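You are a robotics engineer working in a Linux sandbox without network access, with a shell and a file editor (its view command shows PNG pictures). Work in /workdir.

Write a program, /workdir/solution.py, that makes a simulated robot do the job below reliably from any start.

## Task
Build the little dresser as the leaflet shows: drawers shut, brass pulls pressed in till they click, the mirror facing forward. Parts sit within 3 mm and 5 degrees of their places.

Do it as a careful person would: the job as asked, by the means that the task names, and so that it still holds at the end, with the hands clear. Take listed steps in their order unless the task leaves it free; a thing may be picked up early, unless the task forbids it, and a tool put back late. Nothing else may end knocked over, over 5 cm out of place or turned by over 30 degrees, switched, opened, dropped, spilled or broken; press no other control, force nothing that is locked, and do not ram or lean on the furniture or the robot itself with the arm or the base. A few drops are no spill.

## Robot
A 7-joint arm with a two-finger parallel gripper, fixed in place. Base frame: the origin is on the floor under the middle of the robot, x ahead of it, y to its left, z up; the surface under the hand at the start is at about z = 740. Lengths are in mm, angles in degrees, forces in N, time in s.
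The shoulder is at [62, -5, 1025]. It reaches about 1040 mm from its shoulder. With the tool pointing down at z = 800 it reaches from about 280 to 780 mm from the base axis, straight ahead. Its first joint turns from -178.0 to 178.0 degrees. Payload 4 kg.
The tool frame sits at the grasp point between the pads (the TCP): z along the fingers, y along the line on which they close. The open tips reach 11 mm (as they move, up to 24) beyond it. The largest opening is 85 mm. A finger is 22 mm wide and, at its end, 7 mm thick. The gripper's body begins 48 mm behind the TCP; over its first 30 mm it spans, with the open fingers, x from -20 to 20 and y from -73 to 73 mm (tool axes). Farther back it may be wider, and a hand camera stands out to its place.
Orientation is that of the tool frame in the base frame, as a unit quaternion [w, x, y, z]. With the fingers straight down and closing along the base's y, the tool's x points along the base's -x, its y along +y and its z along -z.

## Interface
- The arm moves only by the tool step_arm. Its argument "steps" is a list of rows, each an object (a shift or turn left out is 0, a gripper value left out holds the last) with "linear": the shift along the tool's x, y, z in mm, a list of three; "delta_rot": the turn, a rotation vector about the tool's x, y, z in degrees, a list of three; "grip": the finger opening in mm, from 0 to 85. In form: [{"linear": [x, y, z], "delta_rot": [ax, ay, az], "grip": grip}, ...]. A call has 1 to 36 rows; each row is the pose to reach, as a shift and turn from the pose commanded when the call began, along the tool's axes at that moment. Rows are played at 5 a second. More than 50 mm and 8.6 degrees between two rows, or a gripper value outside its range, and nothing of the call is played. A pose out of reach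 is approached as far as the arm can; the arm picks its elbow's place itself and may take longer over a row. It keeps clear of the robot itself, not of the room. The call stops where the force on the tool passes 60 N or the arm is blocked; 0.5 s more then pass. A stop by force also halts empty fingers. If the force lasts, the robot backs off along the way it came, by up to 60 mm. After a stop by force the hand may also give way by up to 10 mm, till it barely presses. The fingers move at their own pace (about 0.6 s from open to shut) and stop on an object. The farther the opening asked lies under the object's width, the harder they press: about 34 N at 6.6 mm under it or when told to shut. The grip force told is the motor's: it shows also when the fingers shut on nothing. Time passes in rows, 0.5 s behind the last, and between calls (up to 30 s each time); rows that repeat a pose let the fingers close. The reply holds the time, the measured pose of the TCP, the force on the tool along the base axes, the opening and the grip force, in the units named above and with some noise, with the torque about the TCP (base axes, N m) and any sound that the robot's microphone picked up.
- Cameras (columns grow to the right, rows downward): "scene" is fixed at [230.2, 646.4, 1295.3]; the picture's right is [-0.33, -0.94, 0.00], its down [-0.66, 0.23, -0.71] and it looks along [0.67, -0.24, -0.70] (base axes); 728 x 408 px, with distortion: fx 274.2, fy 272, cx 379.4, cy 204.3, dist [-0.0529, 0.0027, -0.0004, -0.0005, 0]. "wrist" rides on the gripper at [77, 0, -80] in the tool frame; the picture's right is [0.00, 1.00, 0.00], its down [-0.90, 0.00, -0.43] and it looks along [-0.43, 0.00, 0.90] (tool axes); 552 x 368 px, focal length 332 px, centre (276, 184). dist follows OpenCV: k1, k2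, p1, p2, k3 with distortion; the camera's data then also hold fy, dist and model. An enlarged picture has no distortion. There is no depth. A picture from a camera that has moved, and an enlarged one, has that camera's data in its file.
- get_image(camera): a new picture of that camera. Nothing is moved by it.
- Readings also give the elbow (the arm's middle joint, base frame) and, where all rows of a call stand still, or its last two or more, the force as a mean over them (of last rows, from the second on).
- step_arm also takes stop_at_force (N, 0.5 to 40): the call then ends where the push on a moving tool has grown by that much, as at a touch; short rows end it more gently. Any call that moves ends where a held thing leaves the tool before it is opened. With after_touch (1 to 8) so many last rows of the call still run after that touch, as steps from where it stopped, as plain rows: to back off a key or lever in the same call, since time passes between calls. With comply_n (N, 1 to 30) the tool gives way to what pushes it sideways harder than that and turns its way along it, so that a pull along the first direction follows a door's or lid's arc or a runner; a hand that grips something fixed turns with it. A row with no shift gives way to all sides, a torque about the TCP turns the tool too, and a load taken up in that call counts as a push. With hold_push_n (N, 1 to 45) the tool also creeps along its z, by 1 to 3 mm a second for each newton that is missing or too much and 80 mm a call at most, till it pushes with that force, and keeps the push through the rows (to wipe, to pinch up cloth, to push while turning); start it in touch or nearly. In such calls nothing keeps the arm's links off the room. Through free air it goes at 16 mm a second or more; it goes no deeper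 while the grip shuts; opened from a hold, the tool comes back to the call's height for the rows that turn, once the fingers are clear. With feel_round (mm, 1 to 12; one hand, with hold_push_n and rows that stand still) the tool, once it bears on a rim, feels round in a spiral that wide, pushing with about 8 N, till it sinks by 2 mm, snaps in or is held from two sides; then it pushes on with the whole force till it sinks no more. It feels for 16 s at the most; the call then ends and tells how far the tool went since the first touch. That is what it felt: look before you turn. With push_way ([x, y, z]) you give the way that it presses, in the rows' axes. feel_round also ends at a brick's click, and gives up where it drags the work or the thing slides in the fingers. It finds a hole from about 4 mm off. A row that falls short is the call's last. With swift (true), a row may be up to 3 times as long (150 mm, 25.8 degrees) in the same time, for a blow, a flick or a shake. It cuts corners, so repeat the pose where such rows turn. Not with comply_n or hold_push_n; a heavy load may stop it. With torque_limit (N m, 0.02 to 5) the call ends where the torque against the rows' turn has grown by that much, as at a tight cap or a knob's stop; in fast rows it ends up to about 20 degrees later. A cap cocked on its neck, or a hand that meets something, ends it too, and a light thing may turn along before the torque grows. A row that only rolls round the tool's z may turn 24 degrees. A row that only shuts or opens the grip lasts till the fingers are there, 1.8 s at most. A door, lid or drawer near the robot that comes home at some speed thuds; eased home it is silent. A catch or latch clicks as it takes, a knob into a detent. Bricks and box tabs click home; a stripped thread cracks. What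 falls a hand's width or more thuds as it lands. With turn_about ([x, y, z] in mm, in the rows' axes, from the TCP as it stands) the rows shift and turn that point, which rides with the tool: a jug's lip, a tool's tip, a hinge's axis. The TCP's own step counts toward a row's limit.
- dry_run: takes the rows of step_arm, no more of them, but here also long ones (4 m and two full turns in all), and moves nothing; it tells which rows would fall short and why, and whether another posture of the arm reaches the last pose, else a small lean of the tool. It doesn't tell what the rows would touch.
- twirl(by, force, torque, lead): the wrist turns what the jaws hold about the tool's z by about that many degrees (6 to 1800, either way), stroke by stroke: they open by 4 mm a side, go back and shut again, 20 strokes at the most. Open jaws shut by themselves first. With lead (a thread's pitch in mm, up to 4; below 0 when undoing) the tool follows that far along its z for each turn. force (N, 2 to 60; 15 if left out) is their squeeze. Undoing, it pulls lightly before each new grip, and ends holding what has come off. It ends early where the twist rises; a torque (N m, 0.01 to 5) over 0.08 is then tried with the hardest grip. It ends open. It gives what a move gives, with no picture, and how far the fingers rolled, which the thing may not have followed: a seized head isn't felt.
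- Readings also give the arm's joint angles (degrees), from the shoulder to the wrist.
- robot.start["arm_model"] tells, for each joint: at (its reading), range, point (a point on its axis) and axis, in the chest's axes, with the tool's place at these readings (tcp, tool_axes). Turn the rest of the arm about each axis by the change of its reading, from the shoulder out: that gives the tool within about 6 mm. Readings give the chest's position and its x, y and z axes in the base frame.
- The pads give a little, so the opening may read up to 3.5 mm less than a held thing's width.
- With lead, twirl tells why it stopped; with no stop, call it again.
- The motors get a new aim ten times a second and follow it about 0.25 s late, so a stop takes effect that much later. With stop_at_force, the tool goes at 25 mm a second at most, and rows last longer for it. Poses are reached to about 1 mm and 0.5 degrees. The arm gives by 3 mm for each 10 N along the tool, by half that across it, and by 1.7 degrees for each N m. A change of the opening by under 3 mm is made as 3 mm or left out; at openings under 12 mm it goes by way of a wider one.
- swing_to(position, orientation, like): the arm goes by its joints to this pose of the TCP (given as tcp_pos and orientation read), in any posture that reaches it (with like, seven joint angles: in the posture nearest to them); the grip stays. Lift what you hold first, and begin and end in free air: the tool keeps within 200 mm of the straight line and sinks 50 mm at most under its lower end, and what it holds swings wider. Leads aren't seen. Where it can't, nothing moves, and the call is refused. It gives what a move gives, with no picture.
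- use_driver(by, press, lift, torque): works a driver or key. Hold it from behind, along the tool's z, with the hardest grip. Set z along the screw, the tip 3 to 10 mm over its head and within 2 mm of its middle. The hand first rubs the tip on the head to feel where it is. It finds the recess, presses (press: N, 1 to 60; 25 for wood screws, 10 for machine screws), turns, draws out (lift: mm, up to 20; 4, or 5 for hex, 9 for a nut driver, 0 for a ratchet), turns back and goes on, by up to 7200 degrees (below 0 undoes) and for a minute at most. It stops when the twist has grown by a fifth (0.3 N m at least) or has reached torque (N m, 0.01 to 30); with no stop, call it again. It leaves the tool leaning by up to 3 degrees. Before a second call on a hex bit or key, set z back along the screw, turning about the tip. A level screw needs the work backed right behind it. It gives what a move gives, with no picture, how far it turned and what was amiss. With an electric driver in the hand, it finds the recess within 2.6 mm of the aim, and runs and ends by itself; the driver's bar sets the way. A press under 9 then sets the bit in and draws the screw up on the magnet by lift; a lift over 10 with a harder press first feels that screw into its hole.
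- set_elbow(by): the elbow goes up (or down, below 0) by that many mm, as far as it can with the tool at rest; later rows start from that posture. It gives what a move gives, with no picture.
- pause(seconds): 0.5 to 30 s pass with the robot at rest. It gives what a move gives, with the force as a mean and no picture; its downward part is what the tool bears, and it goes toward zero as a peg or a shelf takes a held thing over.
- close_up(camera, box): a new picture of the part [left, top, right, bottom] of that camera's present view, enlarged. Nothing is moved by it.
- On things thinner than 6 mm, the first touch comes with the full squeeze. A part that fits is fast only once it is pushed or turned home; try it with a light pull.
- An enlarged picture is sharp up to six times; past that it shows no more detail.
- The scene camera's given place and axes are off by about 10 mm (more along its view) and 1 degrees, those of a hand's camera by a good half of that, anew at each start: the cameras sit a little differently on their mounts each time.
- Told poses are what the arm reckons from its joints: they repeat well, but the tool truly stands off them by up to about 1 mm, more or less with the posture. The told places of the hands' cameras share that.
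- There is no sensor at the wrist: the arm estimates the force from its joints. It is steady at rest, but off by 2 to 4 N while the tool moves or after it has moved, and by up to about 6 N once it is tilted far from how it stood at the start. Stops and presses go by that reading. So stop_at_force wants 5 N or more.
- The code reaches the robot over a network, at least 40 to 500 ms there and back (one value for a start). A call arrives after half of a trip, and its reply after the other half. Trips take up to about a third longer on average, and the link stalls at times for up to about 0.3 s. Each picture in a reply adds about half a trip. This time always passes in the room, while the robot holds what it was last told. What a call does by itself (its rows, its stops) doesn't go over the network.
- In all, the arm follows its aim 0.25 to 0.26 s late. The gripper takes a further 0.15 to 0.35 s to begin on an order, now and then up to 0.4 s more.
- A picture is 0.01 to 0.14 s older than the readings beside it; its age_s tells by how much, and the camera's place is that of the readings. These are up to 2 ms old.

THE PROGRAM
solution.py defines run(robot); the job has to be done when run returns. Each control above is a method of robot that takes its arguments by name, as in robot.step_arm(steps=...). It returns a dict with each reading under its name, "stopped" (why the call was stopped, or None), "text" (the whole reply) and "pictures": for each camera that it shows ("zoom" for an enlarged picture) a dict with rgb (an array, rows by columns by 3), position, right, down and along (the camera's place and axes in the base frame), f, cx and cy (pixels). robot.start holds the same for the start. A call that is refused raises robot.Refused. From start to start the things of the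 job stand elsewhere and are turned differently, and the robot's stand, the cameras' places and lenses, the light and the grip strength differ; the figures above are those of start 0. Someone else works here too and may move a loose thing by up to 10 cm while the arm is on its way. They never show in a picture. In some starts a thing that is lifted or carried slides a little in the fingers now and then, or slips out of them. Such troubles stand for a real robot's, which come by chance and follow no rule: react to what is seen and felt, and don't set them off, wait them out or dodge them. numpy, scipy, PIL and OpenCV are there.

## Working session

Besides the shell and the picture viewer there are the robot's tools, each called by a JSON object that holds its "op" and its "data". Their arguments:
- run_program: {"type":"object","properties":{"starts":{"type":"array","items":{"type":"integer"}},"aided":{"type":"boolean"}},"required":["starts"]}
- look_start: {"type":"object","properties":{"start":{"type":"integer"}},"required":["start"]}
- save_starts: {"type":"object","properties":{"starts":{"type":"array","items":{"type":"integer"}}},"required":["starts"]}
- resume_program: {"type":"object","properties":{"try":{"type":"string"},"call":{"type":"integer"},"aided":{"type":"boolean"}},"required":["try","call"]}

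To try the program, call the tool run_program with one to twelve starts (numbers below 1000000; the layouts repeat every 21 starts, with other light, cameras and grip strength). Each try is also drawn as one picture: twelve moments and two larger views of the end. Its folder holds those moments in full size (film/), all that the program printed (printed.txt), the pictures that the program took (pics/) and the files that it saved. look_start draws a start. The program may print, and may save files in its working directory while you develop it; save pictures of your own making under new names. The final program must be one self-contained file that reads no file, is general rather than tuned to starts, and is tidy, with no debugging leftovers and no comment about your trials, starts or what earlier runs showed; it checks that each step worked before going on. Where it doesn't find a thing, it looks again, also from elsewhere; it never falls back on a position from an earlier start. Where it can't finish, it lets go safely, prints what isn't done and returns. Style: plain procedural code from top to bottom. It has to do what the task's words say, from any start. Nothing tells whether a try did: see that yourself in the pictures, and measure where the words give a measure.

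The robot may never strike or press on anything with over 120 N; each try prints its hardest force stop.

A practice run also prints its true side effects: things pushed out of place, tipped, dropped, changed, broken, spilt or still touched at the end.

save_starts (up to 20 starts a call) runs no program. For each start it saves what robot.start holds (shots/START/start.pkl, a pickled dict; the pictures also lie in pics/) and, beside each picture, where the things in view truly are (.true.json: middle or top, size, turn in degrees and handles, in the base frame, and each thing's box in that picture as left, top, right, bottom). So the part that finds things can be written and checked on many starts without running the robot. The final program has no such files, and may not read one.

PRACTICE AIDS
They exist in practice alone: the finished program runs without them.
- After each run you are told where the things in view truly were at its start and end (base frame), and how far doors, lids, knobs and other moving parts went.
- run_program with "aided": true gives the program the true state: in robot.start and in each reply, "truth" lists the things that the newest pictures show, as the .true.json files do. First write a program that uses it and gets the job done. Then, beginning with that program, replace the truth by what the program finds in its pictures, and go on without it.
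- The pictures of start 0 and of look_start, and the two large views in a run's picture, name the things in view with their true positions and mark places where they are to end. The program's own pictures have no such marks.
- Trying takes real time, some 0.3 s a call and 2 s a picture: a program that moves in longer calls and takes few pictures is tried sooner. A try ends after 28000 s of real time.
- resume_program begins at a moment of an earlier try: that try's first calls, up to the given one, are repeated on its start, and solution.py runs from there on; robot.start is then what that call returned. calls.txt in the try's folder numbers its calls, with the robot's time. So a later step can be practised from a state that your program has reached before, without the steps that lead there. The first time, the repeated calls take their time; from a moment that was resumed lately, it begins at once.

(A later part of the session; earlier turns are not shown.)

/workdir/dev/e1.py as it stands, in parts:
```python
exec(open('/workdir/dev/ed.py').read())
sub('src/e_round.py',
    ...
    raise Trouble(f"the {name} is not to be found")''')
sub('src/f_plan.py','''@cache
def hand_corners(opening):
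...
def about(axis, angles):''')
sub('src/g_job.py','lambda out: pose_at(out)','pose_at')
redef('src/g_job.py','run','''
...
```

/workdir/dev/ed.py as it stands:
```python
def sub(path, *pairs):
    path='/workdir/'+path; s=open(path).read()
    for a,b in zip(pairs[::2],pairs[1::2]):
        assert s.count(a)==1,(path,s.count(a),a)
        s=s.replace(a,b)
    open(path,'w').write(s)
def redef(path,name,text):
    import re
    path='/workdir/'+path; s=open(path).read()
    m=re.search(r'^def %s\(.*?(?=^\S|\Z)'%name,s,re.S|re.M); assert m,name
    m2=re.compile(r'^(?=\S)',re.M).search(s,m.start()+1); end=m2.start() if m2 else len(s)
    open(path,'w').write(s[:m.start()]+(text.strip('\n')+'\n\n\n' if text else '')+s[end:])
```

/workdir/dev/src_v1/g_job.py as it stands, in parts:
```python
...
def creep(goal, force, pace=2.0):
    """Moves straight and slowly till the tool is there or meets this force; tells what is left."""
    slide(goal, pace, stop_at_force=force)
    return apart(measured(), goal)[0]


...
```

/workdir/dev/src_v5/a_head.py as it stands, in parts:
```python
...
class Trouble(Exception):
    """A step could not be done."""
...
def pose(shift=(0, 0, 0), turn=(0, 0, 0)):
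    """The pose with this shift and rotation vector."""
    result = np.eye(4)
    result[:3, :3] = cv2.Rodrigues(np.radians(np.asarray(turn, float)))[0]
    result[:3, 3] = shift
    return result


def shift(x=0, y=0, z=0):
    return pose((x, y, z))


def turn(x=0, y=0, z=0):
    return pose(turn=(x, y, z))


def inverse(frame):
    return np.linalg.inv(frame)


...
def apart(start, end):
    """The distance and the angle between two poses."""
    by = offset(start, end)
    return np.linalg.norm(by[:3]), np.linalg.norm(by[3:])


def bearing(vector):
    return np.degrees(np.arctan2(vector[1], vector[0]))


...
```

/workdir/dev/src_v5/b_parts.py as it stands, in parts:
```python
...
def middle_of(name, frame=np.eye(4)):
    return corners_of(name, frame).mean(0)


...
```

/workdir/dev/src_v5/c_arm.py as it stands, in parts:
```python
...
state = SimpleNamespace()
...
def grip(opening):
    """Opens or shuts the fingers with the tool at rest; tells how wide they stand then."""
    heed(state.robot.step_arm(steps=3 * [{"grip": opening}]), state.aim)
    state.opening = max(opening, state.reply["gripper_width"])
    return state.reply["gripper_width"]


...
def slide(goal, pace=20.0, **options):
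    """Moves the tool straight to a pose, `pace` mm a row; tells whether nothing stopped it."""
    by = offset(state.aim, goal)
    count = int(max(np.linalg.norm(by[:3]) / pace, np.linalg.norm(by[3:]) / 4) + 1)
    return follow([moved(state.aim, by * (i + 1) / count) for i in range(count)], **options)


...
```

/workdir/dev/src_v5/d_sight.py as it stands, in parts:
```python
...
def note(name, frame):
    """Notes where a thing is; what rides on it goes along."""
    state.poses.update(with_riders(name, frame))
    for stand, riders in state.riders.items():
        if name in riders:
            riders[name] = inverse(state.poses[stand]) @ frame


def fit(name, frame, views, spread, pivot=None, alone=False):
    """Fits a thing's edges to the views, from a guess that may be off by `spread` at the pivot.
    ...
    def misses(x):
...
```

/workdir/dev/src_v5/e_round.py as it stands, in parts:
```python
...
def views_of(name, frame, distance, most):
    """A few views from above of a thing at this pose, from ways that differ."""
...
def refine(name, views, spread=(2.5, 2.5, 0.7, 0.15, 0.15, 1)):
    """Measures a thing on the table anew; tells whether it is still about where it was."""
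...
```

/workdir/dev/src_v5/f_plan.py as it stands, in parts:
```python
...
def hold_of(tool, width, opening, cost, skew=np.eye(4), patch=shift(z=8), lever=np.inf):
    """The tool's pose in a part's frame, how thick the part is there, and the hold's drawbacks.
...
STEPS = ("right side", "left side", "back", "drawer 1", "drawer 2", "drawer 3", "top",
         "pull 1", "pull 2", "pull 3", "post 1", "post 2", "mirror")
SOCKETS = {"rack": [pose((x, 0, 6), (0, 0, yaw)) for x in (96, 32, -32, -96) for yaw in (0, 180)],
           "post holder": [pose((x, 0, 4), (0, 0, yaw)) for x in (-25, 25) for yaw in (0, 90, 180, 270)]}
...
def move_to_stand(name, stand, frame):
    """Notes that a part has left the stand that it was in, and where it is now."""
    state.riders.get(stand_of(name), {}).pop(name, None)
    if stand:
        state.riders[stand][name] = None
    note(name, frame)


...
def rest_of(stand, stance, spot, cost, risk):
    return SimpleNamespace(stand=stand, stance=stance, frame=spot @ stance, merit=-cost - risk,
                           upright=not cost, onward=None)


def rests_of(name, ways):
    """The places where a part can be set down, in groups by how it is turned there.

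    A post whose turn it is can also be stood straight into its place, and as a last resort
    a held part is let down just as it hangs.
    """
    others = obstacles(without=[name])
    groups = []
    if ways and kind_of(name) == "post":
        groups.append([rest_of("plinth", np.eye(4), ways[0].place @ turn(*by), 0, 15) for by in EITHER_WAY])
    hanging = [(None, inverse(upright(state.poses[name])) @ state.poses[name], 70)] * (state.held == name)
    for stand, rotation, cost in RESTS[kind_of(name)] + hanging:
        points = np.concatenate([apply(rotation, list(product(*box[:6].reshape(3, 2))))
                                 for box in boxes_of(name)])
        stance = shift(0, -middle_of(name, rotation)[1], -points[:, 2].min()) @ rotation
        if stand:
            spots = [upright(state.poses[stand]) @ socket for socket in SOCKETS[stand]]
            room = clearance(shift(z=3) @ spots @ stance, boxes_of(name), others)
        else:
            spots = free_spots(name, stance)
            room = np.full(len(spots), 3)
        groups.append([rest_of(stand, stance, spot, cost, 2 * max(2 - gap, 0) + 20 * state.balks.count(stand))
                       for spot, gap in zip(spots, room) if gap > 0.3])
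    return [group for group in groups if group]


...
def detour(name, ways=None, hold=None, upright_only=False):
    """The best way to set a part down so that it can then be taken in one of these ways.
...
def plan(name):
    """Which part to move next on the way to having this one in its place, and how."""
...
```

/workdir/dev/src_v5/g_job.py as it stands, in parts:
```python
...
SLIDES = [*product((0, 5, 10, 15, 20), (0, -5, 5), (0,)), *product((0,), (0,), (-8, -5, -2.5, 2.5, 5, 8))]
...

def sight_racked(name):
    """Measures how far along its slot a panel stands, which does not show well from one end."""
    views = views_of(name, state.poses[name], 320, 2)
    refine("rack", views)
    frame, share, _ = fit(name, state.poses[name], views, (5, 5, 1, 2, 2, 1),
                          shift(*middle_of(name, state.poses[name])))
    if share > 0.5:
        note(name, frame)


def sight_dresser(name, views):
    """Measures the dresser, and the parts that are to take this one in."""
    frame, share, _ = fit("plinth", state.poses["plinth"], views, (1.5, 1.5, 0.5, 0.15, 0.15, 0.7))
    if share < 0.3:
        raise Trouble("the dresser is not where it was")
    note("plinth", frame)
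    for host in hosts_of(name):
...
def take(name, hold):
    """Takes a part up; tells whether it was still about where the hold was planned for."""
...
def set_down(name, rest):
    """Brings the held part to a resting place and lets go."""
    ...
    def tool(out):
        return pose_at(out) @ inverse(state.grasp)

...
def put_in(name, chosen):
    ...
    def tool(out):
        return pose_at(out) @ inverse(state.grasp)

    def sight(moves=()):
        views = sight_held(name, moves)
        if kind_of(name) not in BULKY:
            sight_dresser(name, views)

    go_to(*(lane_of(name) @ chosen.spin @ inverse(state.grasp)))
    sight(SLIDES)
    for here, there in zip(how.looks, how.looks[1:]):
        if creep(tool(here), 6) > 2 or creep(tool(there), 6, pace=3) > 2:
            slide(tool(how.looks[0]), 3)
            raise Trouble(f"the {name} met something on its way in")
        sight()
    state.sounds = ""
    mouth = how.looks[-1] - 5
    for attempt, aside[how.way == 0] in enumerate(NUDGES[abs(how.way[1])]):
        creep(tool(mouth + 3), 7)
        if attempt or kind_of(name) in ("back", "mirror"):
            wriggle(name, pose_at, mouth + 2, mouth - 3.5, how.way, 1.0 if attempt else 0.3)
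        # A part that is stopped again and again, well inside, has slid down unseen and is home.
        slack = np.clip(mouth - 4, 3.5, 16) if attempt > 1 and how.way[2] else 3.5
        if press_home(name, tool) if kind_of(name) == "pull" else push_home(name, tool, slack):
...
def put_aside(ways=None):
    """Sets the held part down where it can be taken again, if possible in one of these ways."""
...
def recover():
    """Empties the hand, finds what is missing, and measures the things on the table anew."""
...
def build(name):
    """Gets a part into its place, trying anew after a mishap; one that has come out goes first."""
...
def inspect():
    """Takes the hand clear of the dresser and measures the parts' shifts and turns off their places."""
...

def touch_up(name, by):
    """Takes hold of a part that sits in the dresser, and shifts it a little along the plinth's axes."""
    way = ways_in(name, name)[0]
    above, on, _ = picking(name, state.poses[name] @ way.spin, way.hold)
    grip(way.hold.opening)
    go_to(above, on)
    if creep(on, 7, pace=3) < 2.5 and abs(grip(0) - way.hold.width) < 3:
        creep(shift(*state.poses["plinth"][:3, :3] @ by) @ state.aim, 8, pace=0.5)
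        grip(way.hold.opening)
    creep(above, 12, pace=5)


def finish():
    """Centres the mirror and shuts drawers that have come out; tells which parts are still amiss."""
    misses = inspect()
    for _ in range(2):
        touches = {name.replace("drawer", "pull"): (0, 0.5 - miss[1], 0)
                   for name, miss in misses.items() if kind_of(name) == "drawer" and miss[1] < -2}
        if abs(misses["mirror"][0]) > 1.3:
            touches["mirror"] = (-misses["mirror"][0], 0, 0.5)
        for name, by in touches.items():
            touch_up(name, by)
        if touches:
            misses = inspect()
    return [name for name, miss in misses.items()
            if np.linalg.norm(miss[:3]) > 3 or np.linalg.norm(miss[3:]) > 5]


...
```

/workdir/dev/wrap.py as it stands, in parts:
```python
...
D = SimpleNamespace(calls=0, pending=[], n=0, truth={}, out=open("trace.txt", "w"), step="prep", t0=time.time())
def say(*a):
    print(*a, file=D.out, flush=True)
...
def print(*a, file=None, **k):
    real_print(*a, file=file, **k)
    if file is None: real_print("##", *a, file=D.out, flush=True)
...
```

```bash
cd /workdir; cat dev/ed.py; cat dev/mk.py; cat dev/wrap.py; cat dev/x3.py; cat dev/x5.py; ls runs/031_start129 | head -50; grep -c "" runs/031_start129/calls.txt
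```

```text
def sub(path, *pairs):
    path='/workdir/'+path; s=open(path).read()
    for a,b in zip(pairs[::2],pairs[1::2]):
        assert s.count(a)==1,(path,s.count(a),a)
        s=s.replace(a,b)
    open(path,'w').write(s)
def redef(path,name,text):
    import re
    path='/workdir/'+path; s=open(path).read()
    m=re.search(r'^def %s\(.*?(?=^\S|\Z)'%name,s,re.S|re.M); assert m,name
    m2=re.compile(r'^(?=\S)',re.M).search(s,m.start()+1); end=m2.start() if m2 else len(s)
    open(path,'w').write(s[:m.start()]+(text.strip('\n')+'\n\n\n' if text else '')+s[end:])
"""python3 dev/mk.py [resume=runs/X/s_name.pkl] [stop=name] [plain]"""
import sys,glob,base64,zlib,pickle
a=dict((x.split('=')+[''])[:2] for x in sys.argv[1:])
s=''.join(open(f).read().rstrip('\n')+'\n\n\n' for f in sorted(glob.glob('/workdir/src/*.py'))).rstrip('\n')+'\n'
if 'plain' not in a:
    r=None
    if 'resume' in a:
        b=open(a['resume'],'rb').read()
        if '/v_' in a['resume']:
            import numpy; v=pickle.loads(b); b=pickle.dumps((None,int(a['resume'].split('/v_')[1][:4]),v[a.get('when','before')]))
        r=base64.b64encode(zlib.compress(b)).decode(); print('resume at call',pickle.loads(b)[1])
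    s+=open('/workdir/dev/wrap.py').read()+f"RESUME = {r!r}\nSTOP_AT = {a.get('stop')!r}\nOVERLAYS = {'noov' not in a}\n"
    import json,os,numpy as np
    P={}
    for n in filter(None,a.get('prep','').split(',')):
        f=sorted(glob.glob(f'/workdir/runs/*_start{n}/prep.pkl')+glob.glob(f'/workdir/runs/019_start{n}/s_rightside.pkl'))[-1]
        P[tuple(np.round(json.load(open(os.path.dirname(f)+'/pics/000_scene.json'))['position']))]=(int(n),pickle.load(open(f,'rb'))[2])
    for n in filter(None,a.get('ids','').split(',')):
        P[tuple(np.round(pickle.load(open(f'/workdir/shots/{n}/start.pkl','rb'))['pictures']['scene']['position']))]=(int(n),None)
    s+=f"PREP = {base64.b64encode(zlib.compress(pickle.dumps(P))).decode()!r}\n"
    if 'extra' in a: s+=open(a['extra']).read()
open('/workdir/solution.py','w').write(s); compile(s,'s','exec'); print(len(s.splitlines()),'lines')


# ================================================================ development wrapper
import base64, pickle, sys, time, traceback, zlib, os
np.set_printoptions(precision=2, suppress=True, linewidth=200)
D = SimpleNamespace(calls=0, pending=[], n=0, truth={}, out=open("trace.txt", "w"), step="prep", t0=time.time())
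def say(*a):
    print(*a, file=D.out, flush=True)
def dev_overlay(view, items):
    im = cv2.resize((255 * (view.rgb[:, :, ::-1] / 255.) ** .75).astype(np.uint8), None, fx=2, fy=2, interpolation=cv2.INTER_CUBIC)
    for name, frame in items.items():
        l = edge_lines(name, items, view, 5)
        if not l or not len(l.seen): continue
        gap, w = nearest_edges(l, 1.5)
        tol = 2.2 * np.hypot(0.5, 0.25 * view.focus / l.seen[:, 2])
        for p, g, ww, b, t in zip(l.pixels, gap, w, l.border, tol):
            ok = abs(g) < t and ww > (.15 if b else .08)
            cv2.circle(im, tuple(np.rint(((p + .5) * 2 - .5) * 8).astype(int)), 10, ((0, 255, 0) if b else (255, 255, 0)) if ok else ((0, 0, 255) if b else (255, 0, 255)), -1, cv2.LINE_AA, 3)
    return im
def snapshot():
    return deepcopy({k: v for k, v in vars(state).items() if k not in ("robot", "reply", "mishaps")} | {"reply": {k: v for k, v in state.reply.items() if k not in ("pictures", "truth", "arm_model")}})
def flush():
    for tag, shot, view, before in D.pending:
        if D.step != "prep" and OVERLAYS:
            im = dev_overlay(view, {k: v for k, v in things_near(view.tool[:3, 3], 300).items() if k != "leaflet"})
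            cv2.putText(im, tag, (5, 20), 0, 0.7, (0, 255, 255), 2)
            cv2.imwrite(f"o_{tag}.jpg", im)
        pickle.dump(dict(shot=shot, before=before, after=snapshot()), open(f"v_{tag}.pkl", "wb"))
    D.pending = []
class Proxy:
    def __init__(self, robot):
        self.real, self.start, self.Refused = robot, robot.start, robot.Refused
    def __getattr__(self, name):
        def call(**kw):
            if name not in ("get_image", "close_up"): flush()
            try:
                r = getattr(self.real, name)(**kw)
            except self.Refused as e:
                say("   refused", name, str(e)[:200]); raise
            D.calls += 1
            if name in ("get_image", "close_up"):
                D.shot = dict(list(r["pictures"].values())[0], truth=r.get("truth")); D.truth = r.get("truth") or []
            else:
                extra = {k: v for k, v in r.items() if not k.startswith(("joints allow", "stopped in")) and k not in ("stopped", "text", "time", "tcp_pos", "orientation", "wrist_force", "ft_torque", "gripper_width", "grip_force", "joint angles", "mean force", "elbow", "pictures", "truth", "chest position", "chest axes")}
                last = kw["steps"][-1] if "steps" in kw else {}
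                f = np.array(r["wrist_force"]); who = sys._getframe(1)
                while who.f_code.co_name in ("slide", "follow", "creep", "grip", "swing", "settle", "travel", "go_to"): who = who.f_back
                loud = r["stopped"] or extra or np.abs(f).max() > 3.5
                if name == "step_arm" or loud:
                    say(("!" if loud else " ") + f"#{D.calls} {who.f_code.co_name}", name if not last else f"g{last['grip']}" if "grip" in last else np.round(last["linear"], 1), "at", r["tcp_pos"], "F", np.round(f).astype(int), "w", r["gripper_width"], (r["stopped"] or "").replace("the force on the tool changed by as much as was asked", "touch")[:60].split(";")[0], extra or "")
            return r
        return call
TRUE = {"plinth": "dresser plinth", "left side": "left dresser side", "right side": "right dresser side", "back": "back panel", "drawer": "little drawer", "top": "dresser top", "post": "mirror post", "mirror": "framed mirror", "pull": "brass pull", "rack": "panel rack", "post holder": "post holder", "pull holder": "knob holder", "leaflet": "dresser leaflet"}
def versus(name, frame):
    B = BOXES[kind_of(name)]; c = apply(frame, (B[:, 0:6:2].min(0) + B[:, 1:6:2].max(0)) / 2)
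    ts = [t for t in D.truth if t["name"] == TRUE[kind_of(name)]]
    if not ts: return ""
    t = min(ts, key=lambda t: np.linalg.norm(c - t["centre"]))
    return "e " + " ".join(map(str, np.round([*((c - t['centre']) @ frame[:3, :3]), (bearing(frame[:3, 0]) - t['yaw'] + 90) % 180 - 90], 1))) + (f" tilt {t['tilt']}" if t['tilt'] % 90 else "")
real_look, real_fit = look, fit
def look(box=None):
    view = real_look(box); D.n += 1
    tag = f"{D.calls:04d}_{D.step.replace(' ', '')}_{sys._getframe(1).f_code.co_name}"
    D.pending.append((tag, D.shot, view, snapshot()))
    return view
def fit(name, frame, views, spread, pivot=None, **kw):
    r = real_fit(name, frame, views, spread, pivot, **kw)
    f = sys._getframe(1); who = f.f_code.co_name
    if who not in ("reconcile", "find", "<listcomp>", "locate", "fitted") and not (who == "sight_held" and spread[0] in (2, 0.5)):
        p = frame if pivot is None else pivot
        say(f" v{D.calls} {name} {who[-6:]} {r[1]:.2f}/{sum(len(m[2]) for m in r[2])}", *np.round(offset(p, r[0] @ inverse(frame) @ p), 1), versus(name, r[0]))
    return r
def wrap(fn, before=None, after=None):
    real = globals()[fn]
    def call(*a, **k):
        t = time.process_time(); b = before(*a, **k) if before else None
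        r = real(*a, **k)
        if after: after(r, b, time.process_time() - t, *a, **k)
        return r
    globals()[fn] = call
def tilt(frame): return round(float(np.degrees(np.arccos(np.clip(frame[2, 2], -1, 1)))))
def hold_text(p):
    return "none" if p.merit < -900 else f"{p.merit:.0f} w{p.hold.width} tool {offset(np.eye(4), p.hold.tool).round()} " + (f"rest {p.rest.stand} {p.rest.frame[:3, 3].round()} tilt {tilt(p.rest.frame)}" if p.rest else "")
def checkpoint(*a):
    flush(); pickle.dump((D.step, D.calls, snapshot()), open(f"c_{D.calls:04d}_{sys._getframe(2).f_code.co_name}.pkl", "wb"))
wrap("plan", checkpoint, lambda r, b, t, n: say(f"-- plan #{D.calls} {r[0]}", hold_text(r[1]), f"{t:.0f}s"))
wrap("locate", None, lambda r, b, t, n, v, s, g=None: say(f"-- locate #{D.calls} {n} none") if r[0] is None else say(f"-- locate #{D.calls} {n} views {len(v)} at {middle_of(n, r[0]).round()} up {r[0][2, :3].round(2)} share {r[1]:.2f}", versus(n, r[0]), f"{t:.0f}s"))
wrap("sight_held", lambda *a: state.taken, lambda r, b, t, n, th=(): None if b is state.taken else say("-- slid", n, offset(np.eye(4), state.taken @ inverse(b)).round(1)))
wrap("sight_pull", None, lambda r, b, t, n, v: say(f" v{D.calls} {n} {r}", versus(n, state.poses[n])))
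wrap("fit_pull", None, lambda r, b, t, n, f, v, s: len(f) > 1 or say(f" v{D.calls} fit_pull {r[1]:.2f}", offset(f[0], r[0]).round(1), versus(n, r[0])))
wrap("recover", lambda: (checkpoint(), say(f"-- recover #{D.calls} lost {list(state.lost)} held {state.held}")))
wrap("reconcile", None, lambda r, b, t, v, p: say(f"-- reconcile {len(v)} views miss {r[1]:.2f}", versus("plinth", r[0]), f"{t:.0f}s"))
wrap("inspect", None, lambda r, b, t: say("-- inspect", *(f"{k[:2]}{k[-1]}{v[:3].round(1)}" for k, v in r.items())))
wrap("brass_share", None, lambda r, b, t, *a: say(f"   brass {r:.2f}"))
real_print = print
def print(*a, file=None, **k):
    real_print(*a, file=file, **k)
    if file is None: real_print("##", *a, file=D.out, flush=True)
real_swing = swing
def swing(tool, joints):
    key = state.held and D.drops.get(state.held)
    if key and sys._getframe(3).f_code.co_name in ("put_in", "set_down"):
        how = key[0]
        if how[0] > 0:
            key[0] = (how[0] - 1, *how[1:])
        else:
            key.pop(0); by = offset(state.aim, tool); by *= min(1, how[1] / np.linalg.norm(by[:3]), 25 / np.linalg.norm(by[3:])); say("-- inject", how)
            rows = [{"linear": list(by[:3] * i / 5), "delta_rot": list(by[3:] * i / 5), "grip": 0 if i < 2 else 85} for i in range(1, 6)]
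            state.robot.step_arm(steps=rows + 3 * rows[-1:])
            heed(state.robot.step_arm(steps=4 * [{"grip": 0}]), state.aim)
    real_swing(tool, joints)
real_build = build
class Halt(Exception): pass
def build(name):
    flush(); D.step = name
    if name == STOP_AT: raise Halt()
    say(f"== {name} from call {D.calls}, real {time.time() - D.t0:.0f} s")
    thing = MOVES.get(getattr(D, "start", None), {}).get(name)
    if thing:
        group = with_riders(thing, state.poses[thing]); others = obstacles(without=[*group, "table"])
        for far, angle in product((90, 70, 50, 30, 15), range(10, 360, 30)):
            frame = shift(*apply(turn(z=angle), (far, 0, 0))) @ state.poses[thing] @ turn(z=8)
            if min(clearance(f, boxes_of(n), others)[0] for n, f in with_riders(thing, frame).items()) > 25 and 380 < np.linalg.norm((frame[:3, 3] - state.shoulder)[:2]) < 720:
                note(thing, frame); say("-- belief moved", thing, far, angle); break
    real_build(name)
    say("   placed", name, offset(state.poses["plinth"] @ PLACES[name], state.poses[name]))
real_prepare = prepare
def prepare():
    state.mishaps = state.mishaps[:2]
    if D.prep:
        keep = {k: getattr(state, k) for k in ("reply", "aim", "opening")}
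        vars(state).update(D.prep); vars(state).update(keep)
        state.outline = np.concatenate([corners_of(name, frame)[:, :2] for name, frame in state.poses.items()])
        choose_front()
    else:
        real_prepare(); pickle.dump((None, 0, snapshot()), open("prep.pkl", "wb"))
    say("camera", offset(np.eye(4), state.camera_error), state.joint_errors, "pad", round(state.pad_middle, 2))
real_run = run
def unpack(text): return pickle.loads(zlib.decompress(base64.b64decode(text)))
def run(robot):
    robot = Proxy(robot); D.drops = {}
    try:
        if RESUME:
            name, D.calls, snap = unpack(RESUME)
            state.doubt = 0; state.balks = []; state.joint_errors = np.zeros(7); vars(state).update(snap); state.robot = robot; state.mishaps = (Trouble, robot.Refused); D.drops = DROPS.get("resume", {})
            if "experiment" in globals():
                D.step = name or "x"; experiment()
            else:
                D.step = name
                if state.lost or state.held: recover()
                for step in STEPS[STEPS.index(name):]: build(step)
                print(finish())
        else:
            D.start, D.prep = unpack(PREP).get(tuple(np.round(robot.start["pictures"]["scene"]["position"])), (None, None))
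            D.drops = DROPS.get(D.start, {})
            if "experiment" in globals():
                begin(robot); prepare(); experiment()
            else:
                real_run(robot)
    except Halt:
        pass
    except Exception as e:
        say(traceback.format_exc()); print("FAILED at", D.step, repr(e))
    flush(); print(f"calls {D.calls} real {time.time() - D.t0:.0f} s")
DROPS = {}
MOVES = {}
DROPS = {120: {"mirror": [(1, 60)]}, 121: {"left side": [(0, 70)], "post 2": [(1, 60)]},
         122: {"drawer 3": [(1, 60)], "mirror": [(0, 50)]}, 123: {"top": [(1, 60)], "pull 1": [(4, 40)]}, 124: {"back": [(0, 60)]}}
MOVES = {122: {"back": "plinth"}}
DROPS = {105: {"left side": [(0, 70)], "back": [(0, 60)]}, 106: {"right side": [(0, 50)], "back": [(0, 45)]},
         107: {"left side": [(0, 45)], "back": [(0, 80)]}, 108: {"right side": [(0, 90)], "back": [(1, 50)]},
         109: {"left side": [(1, 50)], "back": [(0, 35)]}, 110: {"right side": [(0, 35)], "back": [(0, 70)]},
         111: {"left side": [(0, 90)], "back": [(0, 100)]}, 112: {"right side": [(1, 40)], "back": [(0, 55)]}}
def experiment():
    for name in STEPS[:3]:
        build(name)
    name = D.step = "mirror"; say("==", name, D.calls)
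    try:
        others = obstacles(without=[name])
        hold = max(HANDLING[name].holds, key=lambda h: merit_of(picking(name, straightened(name), h), h, others) - h.cost)
        assert take(name, hold)
        D.drops = {name: [(0, 40 + 10 * (D.start % 6))]}
        def put_in():
            for yaw in (0, 180, 90, 270):
                if travel(shift(z=200) @ state.poses["plinth"] @ turn(z=yaw) @ inverse(state.grasp)): return
        put_in()
    except Trouble as t: print(t)
    troubled = True
    for i in range(7):
        try:
            if troubled: recover()
            troubled = False
            checkpoint()
            chosen = detour(name); say("-- detour", D.calls, hold_text(chosen))
            if chosen.merit < HOPELESS:
                ends = way_to_drag(name)
                if not ends: break
                drag(name, *ends); continue
            if take(name, chosen.hold):
                if apart(inverse(state.grasp), chosen.hold.tool)[1] > 5: put_aside()
                else: set_down(name, chosen.rest)
                if state.stances[name][2, 2] > .99 and sight_stock(name):
                    print("recovered", name); break
        except Trouble as t:
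            print(t); troubled = True
            if "not to be found" in str(t): break
c_0069_advance.pkl
c_0097_advance.pkl
c_0125_advance.pkl
c_0145_call.pkl
c_0173_advance.pkl
c_0179_call.pkl
c_0211_advance.pkl
c_0223_call.pkl
c_0232_advance.pkl
c_0244_call.pkl
c_0253_advance.pkl
c_0259_call.pkl
c_0367_advance.pkl
c_0401_advance.pkl
c_0406_call.pkl
c_0660_call.pkl
c_0891_advance.pkl
c_0932_advance.pkl
c_0955_advance.pkl
c_0971_call.pkl
c_1008_advance.pkl
c_1036_advance.pkl
c_1064_advance.pkl
c_1089_advance.pkl
c_1116_advance.pkl
c_1133_advance.pkl
c_1164_advance.pkl
c_1183_advance.pkl
c_1195_call.pkl
c_1221_advance.pkl
c_1246_advance.pkl
c_1266_advance.pkl
c_1294_advance.pkl
c_1320_advance.pkl
c_1346_advance.pkl
calls.txt
film
film.png
pics
prep.pkl
printed.txt
solution.py
trace.txt
v_0004_prep_views_from.pkl
v_0007_prep_views_from.pkl
v_0010_prep_views_from.pkl
v_0014_prep_views_from.pkl
v_0018_prep_views_from.pkl
v_0022_prep_views_from.pkl
v_0025_prep_views_from.pkl
1437
```

```bash
cd /workdir; cat runs/02[4-9]_start*/printed.txt runs/03*_start*/printed.txt | grep "At the" | sed -e 's/At the [a-z ]*[0-9]*: //' -e 's/ [123]//g' | sort | uniq -c | sort -rn | head -40
```

```text
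     50 no clear way for the arm.
     28 the left side could not be set down.
     26 the pull slipped out of the fingers.
     24 the pull is not to be found.
     19 there is no way to take the pull.
     12 the pull has slid in the fingers.
     11 there is no way to take the back.
      7 the back slipped out of the fingers.
      6 the post slipped out of the fingers.
      6 the mirror is not to be found.
      6 the left side slipped out of the fingers.
      5 the back is not where it was.
      4 the top slipped out of the fingers.
      4 the right side slipped out of the fingers.
      4 the fingers missed the pull.
      4 the drawer slipped out of the fingers.
      3 there is no way to take the post.
      3 the rack is not to be found.
      3 the mirror slipped out of the fingers.
      3 the back is not to be found.
      2 the mirror could not be set down.
      2 the left side is not where it was.
      2 the fingers were stopped on their way to the drawer.
      2 the fingers missed the top.
      2 the fingers missed the back.
      2 the dresser is not where it was.
      1 the pull is not where it was.
      1 the pull does not show in its place.
      1 the mirror met something on its way in.
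      1 the fingers missed the post.
      1 the fingers missed the drawer.
      1 the drawer does not go into its place.
      1 the back met something on its way in.
```

```bash
cd /workdir; grep -h "racked" runs/0[23]*_start*/trace.txt | cut -c1-120 | head -40; grep -h "back _stock\|mirror _stock" runs/031_start*/trace.txt | cut -c1-110 | head -30
```

```text
 v166 back racked 0.29/195 4.1 -2.7 -0.4 -0.7 -1.2 0.4 e 2.6 -29.4 4.6 0.5 tilt 27
 v401 back racked 0.17/163 -3.4 -2.9 0.0 -2.1 -2.1 0.1 e 2.6 25.0 3.2 0.5 tilt 27
 v129 back _stock 0.96/378 -0.7 -0.0 -0.0 -3.5 -0.0 -0.0 e -0.1 0.4 -0.9 0.2 tilt 4
 v602 mirror _stock 0.92/420 0.7 0.5 -0.2 0.2 -0.0 -0.0 e 1.3 1.0 -0.1 0.3
 v131 back _stock 0.91/393 -0.3 0.0 -0.0 -3.7 -0.0 0.1 e -0.5 0.2 -1.1 -0.1 tilt 4
 v475 mirror _stock 0.89/394 -0.2 0.4 -0.1 0.1 0.0 -0.0 e 0.3 0.5 -0.6 -0.2
 v136 back _stock 0.98/388 -0.6 -0.0 -0.0 -3.5 -0.0 0.0 e -0.4 -0.8 -0.9 -0.4 tilt 4
 v506 mirror _stock 0.95/454 0.2 -0.4 -0.0 -0.2 0.1 -0.1 e 0.6 -0.6 -0.1 -0.5
 v132 back _stock 0.97/395 -0.6 -0.1 -0.1 -3.6 -0.0 0.0 e -0.0 -0.5 -0.6 0.0 tilt 4
 v179 back _stock 0.31/277 0.1 -0.1 -0.0 0.2 -0.0 -0.0 e 1.6 -25.0 5.8 -0.0 tilt 27
 v217 back _stock 0.67/272 0.3 -0.0 -0.5 -0.1 0.4 0.3 e -2.0 -21.3 -6.3 0.1 tilt 27
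 v238 back _stock 0.59/290 0.1 -2.2 0.2 1.3 0.1 -1.4 e 1.3 -19.4 -6.3 -0.2 tilt 27
 v259 back _stock 0.36/290 -0.2 -2.7 0.3 1.5 -0.4 0.3 e 1.7 -16.9 -6.5 2.0 tilt 27
 v374 back _stock 0.97/214 0.2 2.2 -0.1 1.1 -0.2 0.1 e -1.1 -0.2 -1.7 0.3 tilt 27
 v406 back _stock 0.33/278 0.9 -0.2 0.0 -0.8 0.0 0.1 e -0.6 24.5 6.2 0.4 tilt 27
 v897 back _stock 0.98/266 -0.4 -1.0 0.2 -0.3 -0.0 0.0 e -0.1 -0.0 -2.0 0.5 tilt 27
 v1353 mirror _stock 0.95/478 -0.3 -0.4 0.0 -0.1 0.0 -0.1 e 1.3 -0.4 -0.5 0.2
 v128 back _stock 0.97/397 -0.4 -0.1 -0.1 -3.6 0.0 -0.0 e 0.9 -0.8 -0.8 -0.6 tilt 4
 v493 mirror _stock 0.92/461 -0.2 -0.4 0.0 -0.2 0.0 -0.1 e 1.2 -0.3 -0.3 -0.6
 v126 back _stock 0.98/398 -0.2 -0.0 -0.1 -3.6 -0.0 0.0 e 1.7 -1.7 -0.5 0.3 tilt 4
 v613 mirror _stock 0.91/412 0.2 1.1 -0.0 0.8 0.0 -0.0 e 1.8 -1.5 0.1 0.2
 v129 back _stock 0.96/394 -0.0 -0.0 -0.1 -3.5 -0.0 0.0 e -0.5 0.8 -0.5 -0.2 tilt 4
 v476 mirror _stock 0.93/403 0.1 0.0 -0.1 -0.1 0.1 -0.1 e -0.4 0.3 -0.2 -0.4
 v128 back _stock 0.98/398 -0.2 0.1 -0.0 -3.7 -0.0 -0.0 e 1.3 -1.7 -0.6 -0.2 tilt 4
 v494 mirror _stock 0.92/407 -0.2 -0.0 -0.1 -0.1 0.0 0.0 e 0.9 -1.3 -0.0 -0.2
 v127 back _stock 0.97/387 -0.3 0.1 -0.0 -3.8 -0.0 -0.0 e 0.1 -0.2 -0.8 0.0 tilt 4
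 v494 mirror _stock 0.96/441 0.2 0.9 -0.0 0.6 0.1 -0.0 e 0.4 0.3 -0.4 -0.0
 v169 back _stock 0.93/391 -0.4 0.4 -0.1 -3.5 -0.0 0.1 e -0.5 -0.5 -0.8 0.4 tilt 4
 v550 mirror _stock 0.91/422 -0.0 1.5 -0.0 1.0 0.0 0.1 e -0.1 0.3 -0.3 0.4
 v131 back _stock 0.96/390 -0.4 0.0 -0.1 -3.9 0.0 -0.0 e -0.8 0.1 -1.8 -0.1 tilt 4
 v458 mirror _stock 0.91/457 0.1 -0.5 -0.0 -0.4 0.1 -0.1 e -0.4 -0.2 -1.3 -0.2
 v134 back _stock 0.96/401 0.2 0.1 -0.0 -3.5 0.0 -0.1 e 1.9 -1.2 -1.1 0.0 tilt 4
```

```bash
cd /workdir; cat > dev/e_.py <<'EOF'
exec(open('/workdir/dev/ed.py').read())
sub('src/f_plan.py',
'''            room = np.full(len(spots), 3)
        groups.append([rest_of(stand, stance, spot, cost, 2 * max(2 - gap, 0) + 20 * state.balks.count(stand))
''','''            room = np.ones(len(spots))
        # In a slot that is too wide for it, a panel leans over.
        groups.append([rest_of(stand, stance, spot, cost, 14 * abs(gap - 1) + 20 * state.balks.count(stand))
''')
redef('src/g_job.py','sight_racked','''
def sight_racked(name):
    """Measures how far along its slot a panel stands, and how it leans; if far, it counts as loose."""
    views = views_of(name, state.poses[name], 320, 2)
    refine("rack", views)
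    middle = middle_of(name, state.poses[name])
    foot = pose((*middle[:2], state.table + 10), (0, 0, bearing(state.poses["rack"][:3, 0])))
    guesses = [foot @ turn(y=lean) @ inverse(foot) @ state.poses[name] for lean in range(-28, 29, 7)]
    frame, share, _ = max((fit(name, guess, views, (4, 4, 1, 2.5, 2.5, 1), foot) for guess in guesses),
                          key=lambda result: result[1])
    if share > 0.5 and apart(frame, state.poses[name])[1] > 10:
        del state.stances[name]
        move_to_stand(name, None, frame)
    elif share > 0.5:
        note(name, frame)
''')
sub('src/g_job.py',
'''        if creep(tool(here), 6) > 2 or creep(tool(there), 6, pace=3) > 2:
            slide(tool(how.looks[0]), 3)
            raise Trouble(f"the {name} met something on its way in")
        sight()
''','''        for force in (6, 8):
            if creep(tool(here), force) < 2 and creep(tool(there), force, pace=3) < 2:
                break
            slide(tool(here), 3)
            sight(SLIDES)
        else:
            slide(tool(how.looks[0]), 3)
            raise Trouble(f"the {name} met something on its way in")
        sight()
''',
'''def touch_up(name, by):
    """Takes hold of a part that sits in the dresser, and shifts it a little along the plinth's axes."""
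''','''def touch_up(name, shifts):
    """Takes hold of a part that sits in the dresser, and makes small shifts along the plinth's axes."""
''',
'''        creep(shift(*state.poses["plinth"][:3, :3] @ by) @ state.aim, 8, pace=0.5)
        grip(way.hold.opening)
''','''        for by in shifts:
            creep(shift(*state.poses["plinth"][:3, :3] @ by) @ state.aim, 8, pace=0.5)
        grip(way.hold.opening)
''',
'''(0, 0.5 - miss[1], 0)
''','''[(0, 0.5 - miss[1], 0)]
''',
'''            touches["mirror"] = (-misses["mirror"][0], 0, 0.5)
        for name, by in touches.items():
            touch_up(name, by)
''','''            touches["mirror"] = [(0, 0, 3), (-misses["mirror"][0], 0, 0), (0, 0, -3)]
        for name, shifts in touches.items():
            touch_up(name, shifts)
''')
EOF
python3 dev/e_.py; sed -n 715,748p runs/031_start129/trace.txt | cut -c1-170; python3 dev/mk.py resume=runs/031_start129/c_1346_advance.pkl noov
```

```text
 #1407 touch_up [ -2.2   0.  -74.5] at [235.0, 395.9, 1101.3] F [ 0 -2  1] w 30.4  
 #1408 inspect g85 at [235.0, 395.9, 1101.1] F [ 0 -2  1] w 85.2  
 v1418 plinth refine 0.84/1554 0.2 0.0 0.1 0.0 -0.3 -0.0 e 0.7 0.3 1.1 -0.6
 v1418 right side nspect 0.76/29 -0.0 0.2 0.0 0.0 0.0 0.0 e 0.6 1.0 1.2 -0.4
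 v1418 left side nspect 0.50/14 0.1 -0.2 0.1 -0.0 -0.1 -0.1 e 0.9 1.0 0.7 -0.9
 v1418 back nspect 0.93/25 -0.0 0.0 -0.0 -0.0 0.0 0.0 e 0.7 -0.8 1.0 -0.4
 v1418 drawer 1 nspect 0.89/40 -0.1 0.1 0.0 -0.3 -0.2 0.1 e -0.4 0.6 1.1 -0.5
 v1418 drawer 2 nspect 0.64/24 0.1 0.2 0.0 -0.1 0.0 -0.0 e -0.2 1.2 0.7 -0.4
 v1418 drawer 3 nspect 0.54/27 -0.0 0.2 0.0 0.0 -0.0 0.2 e 0.0 0.7 1.0 -0.1
 v1418 top nspect 0.86/539 -0.0 -0.0 -0.2 0.0 -0.1 0.0 e 1.1 0.6 -0.2 -0.4
 v1418 post 1 nspect 0.82/81 0.0 0.0 -0.4 -0.1 -0.0 -0.0 e 1.3 0.9 -0.4 -0.1
 v1418 post 2 nspect 0.84/94 -0.1 0.1 -0.2 0.1 -0.1 -0.3 e 1.0 0.5 -0.1 -0.7 tilt 1
 v1418 mirror nspect 0.84/532 0.0 -0.2 0.2 -0.3 0.2 -0.1 e 0.7 -0.3 0.1 0.2
-- inspect rie[-0.3  0.8  0.6] lee[ 0.4 -0.2  0.1] bak[-0.3 -0.8  0.4] dr1[0.1 0.2 1. ] dr2[0.3 0.8 0.6] dr3[-0.9  0.   0.9] top[-0.4  0.8 -0.3] po1[-0.5  1.  -0.5] po2[-
 #1419 touch_up g30 at [355.9, 346.0, 1118.9] F [ 0 -1  2] w 29.6  
 #1422 touch_up [ 0.  0. 75.] at [234.8, 396.5, 1026.3] F [ 1 -1  3] w 29.6  
 #1423 touch_up g0 at [234.9, 396.5, 1026.5] F [ 1 -1  3] w 8.0  
 #1424 touch_up [ 2.1 -0.  -0.5] at [236.1, 397.6, 1026.5] F [ 0 -2  3] w 8.0  
 #1425 touch_up g30 at [236.1, 397.6, 1026.5] F [ 0 -2  3] w 30.4  
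 #1426 touch_up [ -2.1   0.  -74.5] at [234.8, 397.0, 1101.6] F [ 0 -2  0] w 30.4  
 #1427 inspect g85 at [234.8, 397.0, 1101.4] F [ 0 -3  0] w 85.2  
 v1437 plinth refine 0.84/1550 -0.3 0.0 0.2 0.0 -0.2 -0.0 e 0.4 0.3 1.2 -0.6
 v1437 right side nspect 0.79/29 0.0 0.3 -0.0 0.1 -0.0 -0.1 e 0.3 1.3 1.2 -0.5
 v1437 left side nspect 0.60/16 0.1 -0.0 -0.0 -0.0 -0.1 -0.1 e 0.6 1.1 0.8 -1.0
 v1437 back nspect 0.93/25 0.0 0.1 -0.0 -0.0 -0.0 -0.0 e 0.4 -0.6 1.0 -0.4
 v1437 drawer 1 nspect 0.93/42 0.5 -0.0 -0.0 -0.4 0.1 0.2 e -0.4 0.7 0.8 -0.3
 v1437 drawer 2 nspect 0.75/23 -0.1 0.1 0.0 -0.0 -0.1 0.1 e -0.7 1.3 0.8 -0.3
 v1437 drawer 3 nspect 0.52/27 -0.1 -0.0 -0.0 -0.0 -0.1 0.1 e -0.4 0.7 1.1 -0.0
 v1437 top nspect 0.86/542 0.0 0.0 -0.2 -0.0 -0.0 -0.0 e 0.9 0.7 -0.2 -0.4
 v1437 post 1 nspect 0.84/81 -0.0 -0.0 -0.2 0.0 -0.1 -0.1 e 1.0 1.0 -0.5 0.9
 v1437 post 2 nspect 0.87/96 -0.1 0.0 -0.2 -0.0 -0.0 -0.4 e 0.8 0.6 -0.2 -1.0
 v1437 mirror nspect 0.84/519 0.1 0.1 0.1 0.1 -0.0 0.0 e 0.6 -0.3 0.3 0.2
-- inspect rie[-0.3  1.1  0.5] lee[ 0.4 -0.1  0.1] bak[-0.2 -0.6  0.3] dr1[0.4 0.3 0.6] dr2[0.1 0.9 0.6] dr3[-1.  -0.   0.9] top[-0.3  0.9 -0.4] po1[-0.6  1.  -0.7] po2[-
## The dresser is built.
resume at call 1346
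2761 lines
```

{"op": "resume_program", "data": {"try": "031_start129", "call": 1346, "aided": true}}

```text
start 129: the program ran to its end; ended at 3250 s after 136 calls; force stops 0; side effects: none; picture: runs/032_start129/film.png
truly, at the start (base frame, mm): dresser plinth middle [249.0, 360.0, 751.0], turned -146.0 degrees; left dresser side middle [222.0, 691.0, 821.0], turned -46.0 degrees; right dresser side middle [261.0, 650.0, 821.0], turned -46.0 degrees; back panel middle [171.0, 741.0, 810.0], turned 44.0 degrees; little drawer middle [359.0, 176.0, 760.0], turned -44.0 degrees; little drawer middle [492.0, 297.0, 760.0], turned -47.0 degrees; little drawer middle [619.0, 68.0, 760.0], turned -149.0 degrees; dresser top middle [62.0, 507.0, 758.0], turned 140.0 degrees; mirror post middle [615.0, 385.0, 793.0], turned -53.0 degrees; mirror post middle [645.0, 345.0, 793.0], turned -53.0 degrees; framed mirror middle [129.0, 784.0, 796.0], turned 44.0 degrees; brass pull middle [498.0, 497.0, 755.0], turned -52.0 degrees; brass pull middle [523.0, 466.0, 755.0], turned -52.0 degrees; brass pull middle [548.0, 434.0, 755.0], turned -52.0 degrees; post holder middle [630.0, 365.0, 748.0], turned -53.0 degrees; knob holder middle [523.0, 466.0, 746.0], turned -52.0 degrees
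truly, at the end (base frame, mm): dresser plinth middle [249.0, 360.0, 751.0], turned -146.0 degrees; left dresser side middle [174.0, 315.0, 823.0], turned 34.0 degrees; right dresser side middle [319.0, 411.0, 823.0], turned 34.0 degrees; back panel middle [245.0, 666.0, 802.0], turned 46.0 degrees; little drawer middle [255.0, 353.0, 866.0], turned 34.0 degrees; little drawer middle [569.0, 290.0, 760.0], turned -46.0 degrees; little drawer middle [255.0, 353.0, 824.0], turned 34.0 degrees; dresser top middle [73.0, 510.0, 758.0], turned 140.0 degrees; mirror post middle [198.0, 309.0, 875.0], turned 34.0 degrees; mirror post middle [314.0, 386.0, 875.0], turned 34.0 degrees; framed mirror middle [129.0, 777.0, 796.0], turned 47.0 degrees; brass pull middle [309.0, 273.0, 748.0], turned 35.0 degrees; brass pull middle [528.0, 320.0, 752.0], turned -179.0 degrees; brass pull middle [503.0, 307.0, 755.0], turned -22.0 degrees; knob holder middle [522.0, 465.0, 746.0], turned -51.0 degrees
At the mirror: the dresser is not where it was.
At the mirror: the dresser is not to be found.
At the mirror: the dresser is not to be found.
At the mirror: the dresser is not to be found.
At the mirror: the dresser is not to be found.
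FAILED at mirror Trouble('the mirror could not be put in')
calls 1482 real 2426 s
```

```bash
cd /workdir; cat > dev/x6.py <<'EOF'
def experiment():
    for name in STEPS[:2]:
        build(name)
    name = D.step = "back"; say("== forced", name, D.calls)
    try:
        part, chosen = plan(name)
        assert take(name, chosen.hold)
        if D.start % 2:
            hold = hold_of(inverse(state.grasp), state.hold.width, state.hold.opening, 0, lever=state.hold.lever)
            saved = SOCKETS["rack"]; SOCKETS["rack"] = saved[:4]
            rest = detour(name, None, hold).rest; SOCKETS["rack"] = saved
            set_down(name, rest)
        else:
            put_aside()
    except Trouble as t:
        print(t); recover()
    for name in STEPS[2:]:
        build(name)
    inspect()
    touch_up("mirror", [(0, 0, 3), (2.2 if D.start % 2 else -2.2, 0, 0), (0, 0, -3)])
    print(finish())
EOF
python3 dev/mk.py prep=129,131,132 extra=dev/x6.py noov
```

```text
2782 lines
```

{"op": "run_program", "data": {"starts": [129,131,132], "aided": true}}

```text
start 129: the program ran to its end; ended at 735 s after 338 calls; force stops 0; side effects: none; picture: runs/033_start129/film.png
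truly, at the start (base frame, mm): dresser plinth middle [249.0, 360.0, 751.0], turned -146.0 degrees; left dresser side middle [222.0, 691.0, 821.0], turned -46.0 degrees; right dresser side middle [261.0, 650.0, 821.0], turned -46.0 degrees; back panel middle [171.0, 741.0, 810.0], turned 44.0 degrees; little drawer middle [359.0, 176.0, 760.0], turned -44.0 degrees; little drawer middle [492.0, 297.0, 760.0], turned -47.0 degrees; little drawer middle [619.0, 68.0, 760.0], turned -149.0 degrees; dresser top middle [62.0, 507.0, 758.0], turned 140.0 degrees; mirror post middle [615.0, 385.0, 793.0], turned -53.0 degrees; mirror post middle [645.0, 345.0, 793.0], turned -53.0 degrees; framed mirror middle [129.0, 784.0, 796.0], turned 44.0 degrees; brass pull middle [498.0, 497.0, 755.0], turned -52.0 degrees; brass pull middle [523.0, 466.0, 755.0], turned -52.0 degrees; brass pull middle [548.0, 434.0, 755.0], turned -52.0 degrees; post holder middle [630.0, 365.0, 748.0], turned -53.0 degrees; knob holder middle [523.0, 466.0, 746.0], turned -52.0 degrees
truly, at the end (base frame, mm): dresser plinth middle [249.0, 360.0, 751.0], turned -146.0 degrees; left dresser side middle [175.0, 315.0, 822.0], turned 34.0 degrees; right dresser side middle [319.0, 411.0, 822.0], turned 34.0 degrees; back panel middle [231.0, 659.0, 763.0], turned 42.0 degrees; little drawer middle [359.0, 176.0, 760.0], turned -44.0 degrees; little drawer middle [492.0, 297.0, 760.0], turned -47.0 degrees; little drawer middle [619.0, 68.0, 760.0], turned -149.0 degrees; dresser top middle [62.0, 507.0, 758.0], turned 140.0 degrees; mirror post middle [615.0, 385.0, 793.0], turned -53.0 degrees; mirror post middle [645.0, 345.0, 793.0], turned -53.0 degrees; framed mirror middle [129.0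, 784.0, 796.0], turned 44.0 degrees; brass pull middle [498.0, 497.0, 755.0], turned -52.0 degrees; brass pull middle [523.0, 466.0, 755.0], turned -52.0 degrees; brass pull middle [548.0, 434.0, 755.0], turned -52.0 degrees
the back slipped out of the fingers
FAILED at back Impasse('the back is not to be found')
calls 337 real 792 s

start 131: the program ran to its end; ended at 1587 s after 608 calls; force stops 0; side effects: none; picture: runs/033_start131/film.png
truly, at the start (base frame, mm): dresser plinth middle [432.0, -27.0, 751.0], turned 25.0 degrees; left dresser side middle [567.0, 210.0, 821.0], turned -95.0 degrees; right dresser side middle [563.0, 153.0, 821.0], turned -95.0 degrees; back panel middle [571.0, 281.0, 810.0], turned -5.0 degrees; little drawer middle [318.0, -283.0, 760.0], turned -89.0 degrees; little drawer middle [479.0, -275.0, 760.0], turned -97.0 degrees; little drawer middle [465.0, -477.0, 760.0], turned 172.0 degrees; dresser top middle [345.0, 332.0, 758.0], turned 79.0 degrees; mirror post middle [670.0, -283.0, 793.0], turned -60.0 degrees; mirror post middle [695.0, -326.0, 793.0], turned -60.0 degrees; framed mirror middle [576.0, 341.0, 796.0], turned -5.0 degrees; brass pull middle [695.0, -117.0, 755.0], turned -114.0 degrees; brass pull middle [679.0, -154.0, 755.0], turned -114.0 degrees; brass pull middle [662.0, -190.0, 755.0], turned -114.0 degrees; post holder middle [683.0, -304.0, 748.0], turned -60.0 degrees; knob holder middle [679.0, -154.0, 746.0], turned -114.0 degrees
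truly, at the end (base frame, mm): dresser plinth middle [432.0, -27.0, 751.0], turned 25.0 degrees; left dresser side middle [352.0, -60.0, 822.0], turned 25.0 degrees; right dresser side middle [509.0, 14.0, 822.0], turned 25.0 degrees; back panel middle [409.0, 22.0, 825.0], turned 25.0 degrees; little drawer middle [436.0, -35.0, 866.0], turned 25.0 degrees; little drawer middle [436.0, -35.0, 782.0], turned 25.0 degrees; little drawer middle [435.0, -35.0, 824.0], turned 25.0 degrees; dresser top middle [432.0, -26.0, 908.0], turned 25.0 degrees; mirror post middle [353.0, -22.0, 947.0], turned 25.0 degrees; mirror post middle [480.0, 38.0, 947.0], turned 25.0 degrees; framed mirror middle [415.0, 7.0, 976.0], turned 25.0 degrees; brass pull middle [461.0, -88.0, 783.0], turned -155.0 degrees; brass pull middle [460.0, -89.0, 825.0], turned -155.0 degrees; brass pull middle [461.0, -88.0, 867.0], turned 25.0 degrees; knob holder middle [678.0, -156.0, 746.0], turned -114.0 degrees
At the drawer 3: the fingers missed the drawer 3.
At the pull 1: the pull 1 slipped out of the fingers.
At the pull 2: the pull 2 slipped out of the fingers.
[]
calls 608 real 1871 s

start 132: the program ran to its end; ended at 1173 s after 496 calls; force stops 0; side effects: none; picture: runs/033_start132/film.png
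truly, at the start (base frame, mm): dresser plinth middle [551.0, 84.0, 751.0], turned 172.0 degrees; left dresser side middle [573.0, 307.0, 821.0], turned -109.0 degrees; right dresser side middle [555.0, 254.0, 821.0], turned -109.0 degrees; back panel middle [595.0, 375.0, 810.0], turned -19.0 degrees; little drawer middle [360.0, -106.0, 760.0], turned -90.0 degrees; little drawer middle [514.0, -232.0, 760.0], turned -90.0 degrees; little drawer middle [448.0, -424.0, 760.0], turned -163.0 degrees; dresser top middle [348.0, 307.0, 758.0], turned 79.0 degrees; mirror post middle [622.0, -269.0, 793.0], turned -88.0 degrees; mirror post middle [624.0, -319.0, 793.0], turned -88.0 degrees; framed mirror middle [615.0, 432.0, 796.0], turned -19.0 degrees; brass pull middle [626.0, -60.0, 755.0], turned -94.0 degrees; brass pull middle [623.0, -100.0, 755.0], turned -94.0 degrees; brass pull middle [620.0, -140.0, 755.0], turned -94.0 degrees; knob holder middle [623.0, -100.0, 746.0], turned -94.0 degrees; post holder middle [623.0, -294.0, 748.0], turned -88.0 degrees
truly, at the end (base frame, mm): dresser plinth middle [551.0, 84.0, 751.0], turned 172.0 degrees; left dresser side middle [637.0, 68.0, 822.0], turned 172.0 degrees; right dresser side middle [465.0, 92.0, 822.0], turned 172.0 degrees; back panel middle [544.0, 31.0, 825.0], turned 172.0 degrees; little drawer middle [551.0, 93.0, 866.0], turned 172.0 degrees; little drawer middle [551.0, 93.0, 782.0], turned 172.0 degrees; little drawer middle [553.0, 93.0, 824.0], turned 172.0 degrees; dresser top middle [551.0, 83.0, 908.0], turned 172.0 degrees; mirror post middle [476.0, 55.0, 947.0], turned -8.0 degrees; mirror post middle [616.0, 37.0, 947.0], turned -8.0 degrees; framed mirror middle [547.0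, 46.0, 976.0], turned 172.0 degrees; brass pull middle [559.0, 152.0, 783.0], turned 172.0 degrees; brass pull middle [561.0, 151.0, 825.0], turned 172.0 degrees; brass pull middle [559.0, 152.0, 867.0], turned 172.0 degrees; dresser leaflet middle [826.0, -72.0, 873.0], turned -88.0 degrees; knob holder middle [623.0, -100.0, 746.0], turned -94.0 degrees
[]
calls 496 real 1545 s
```

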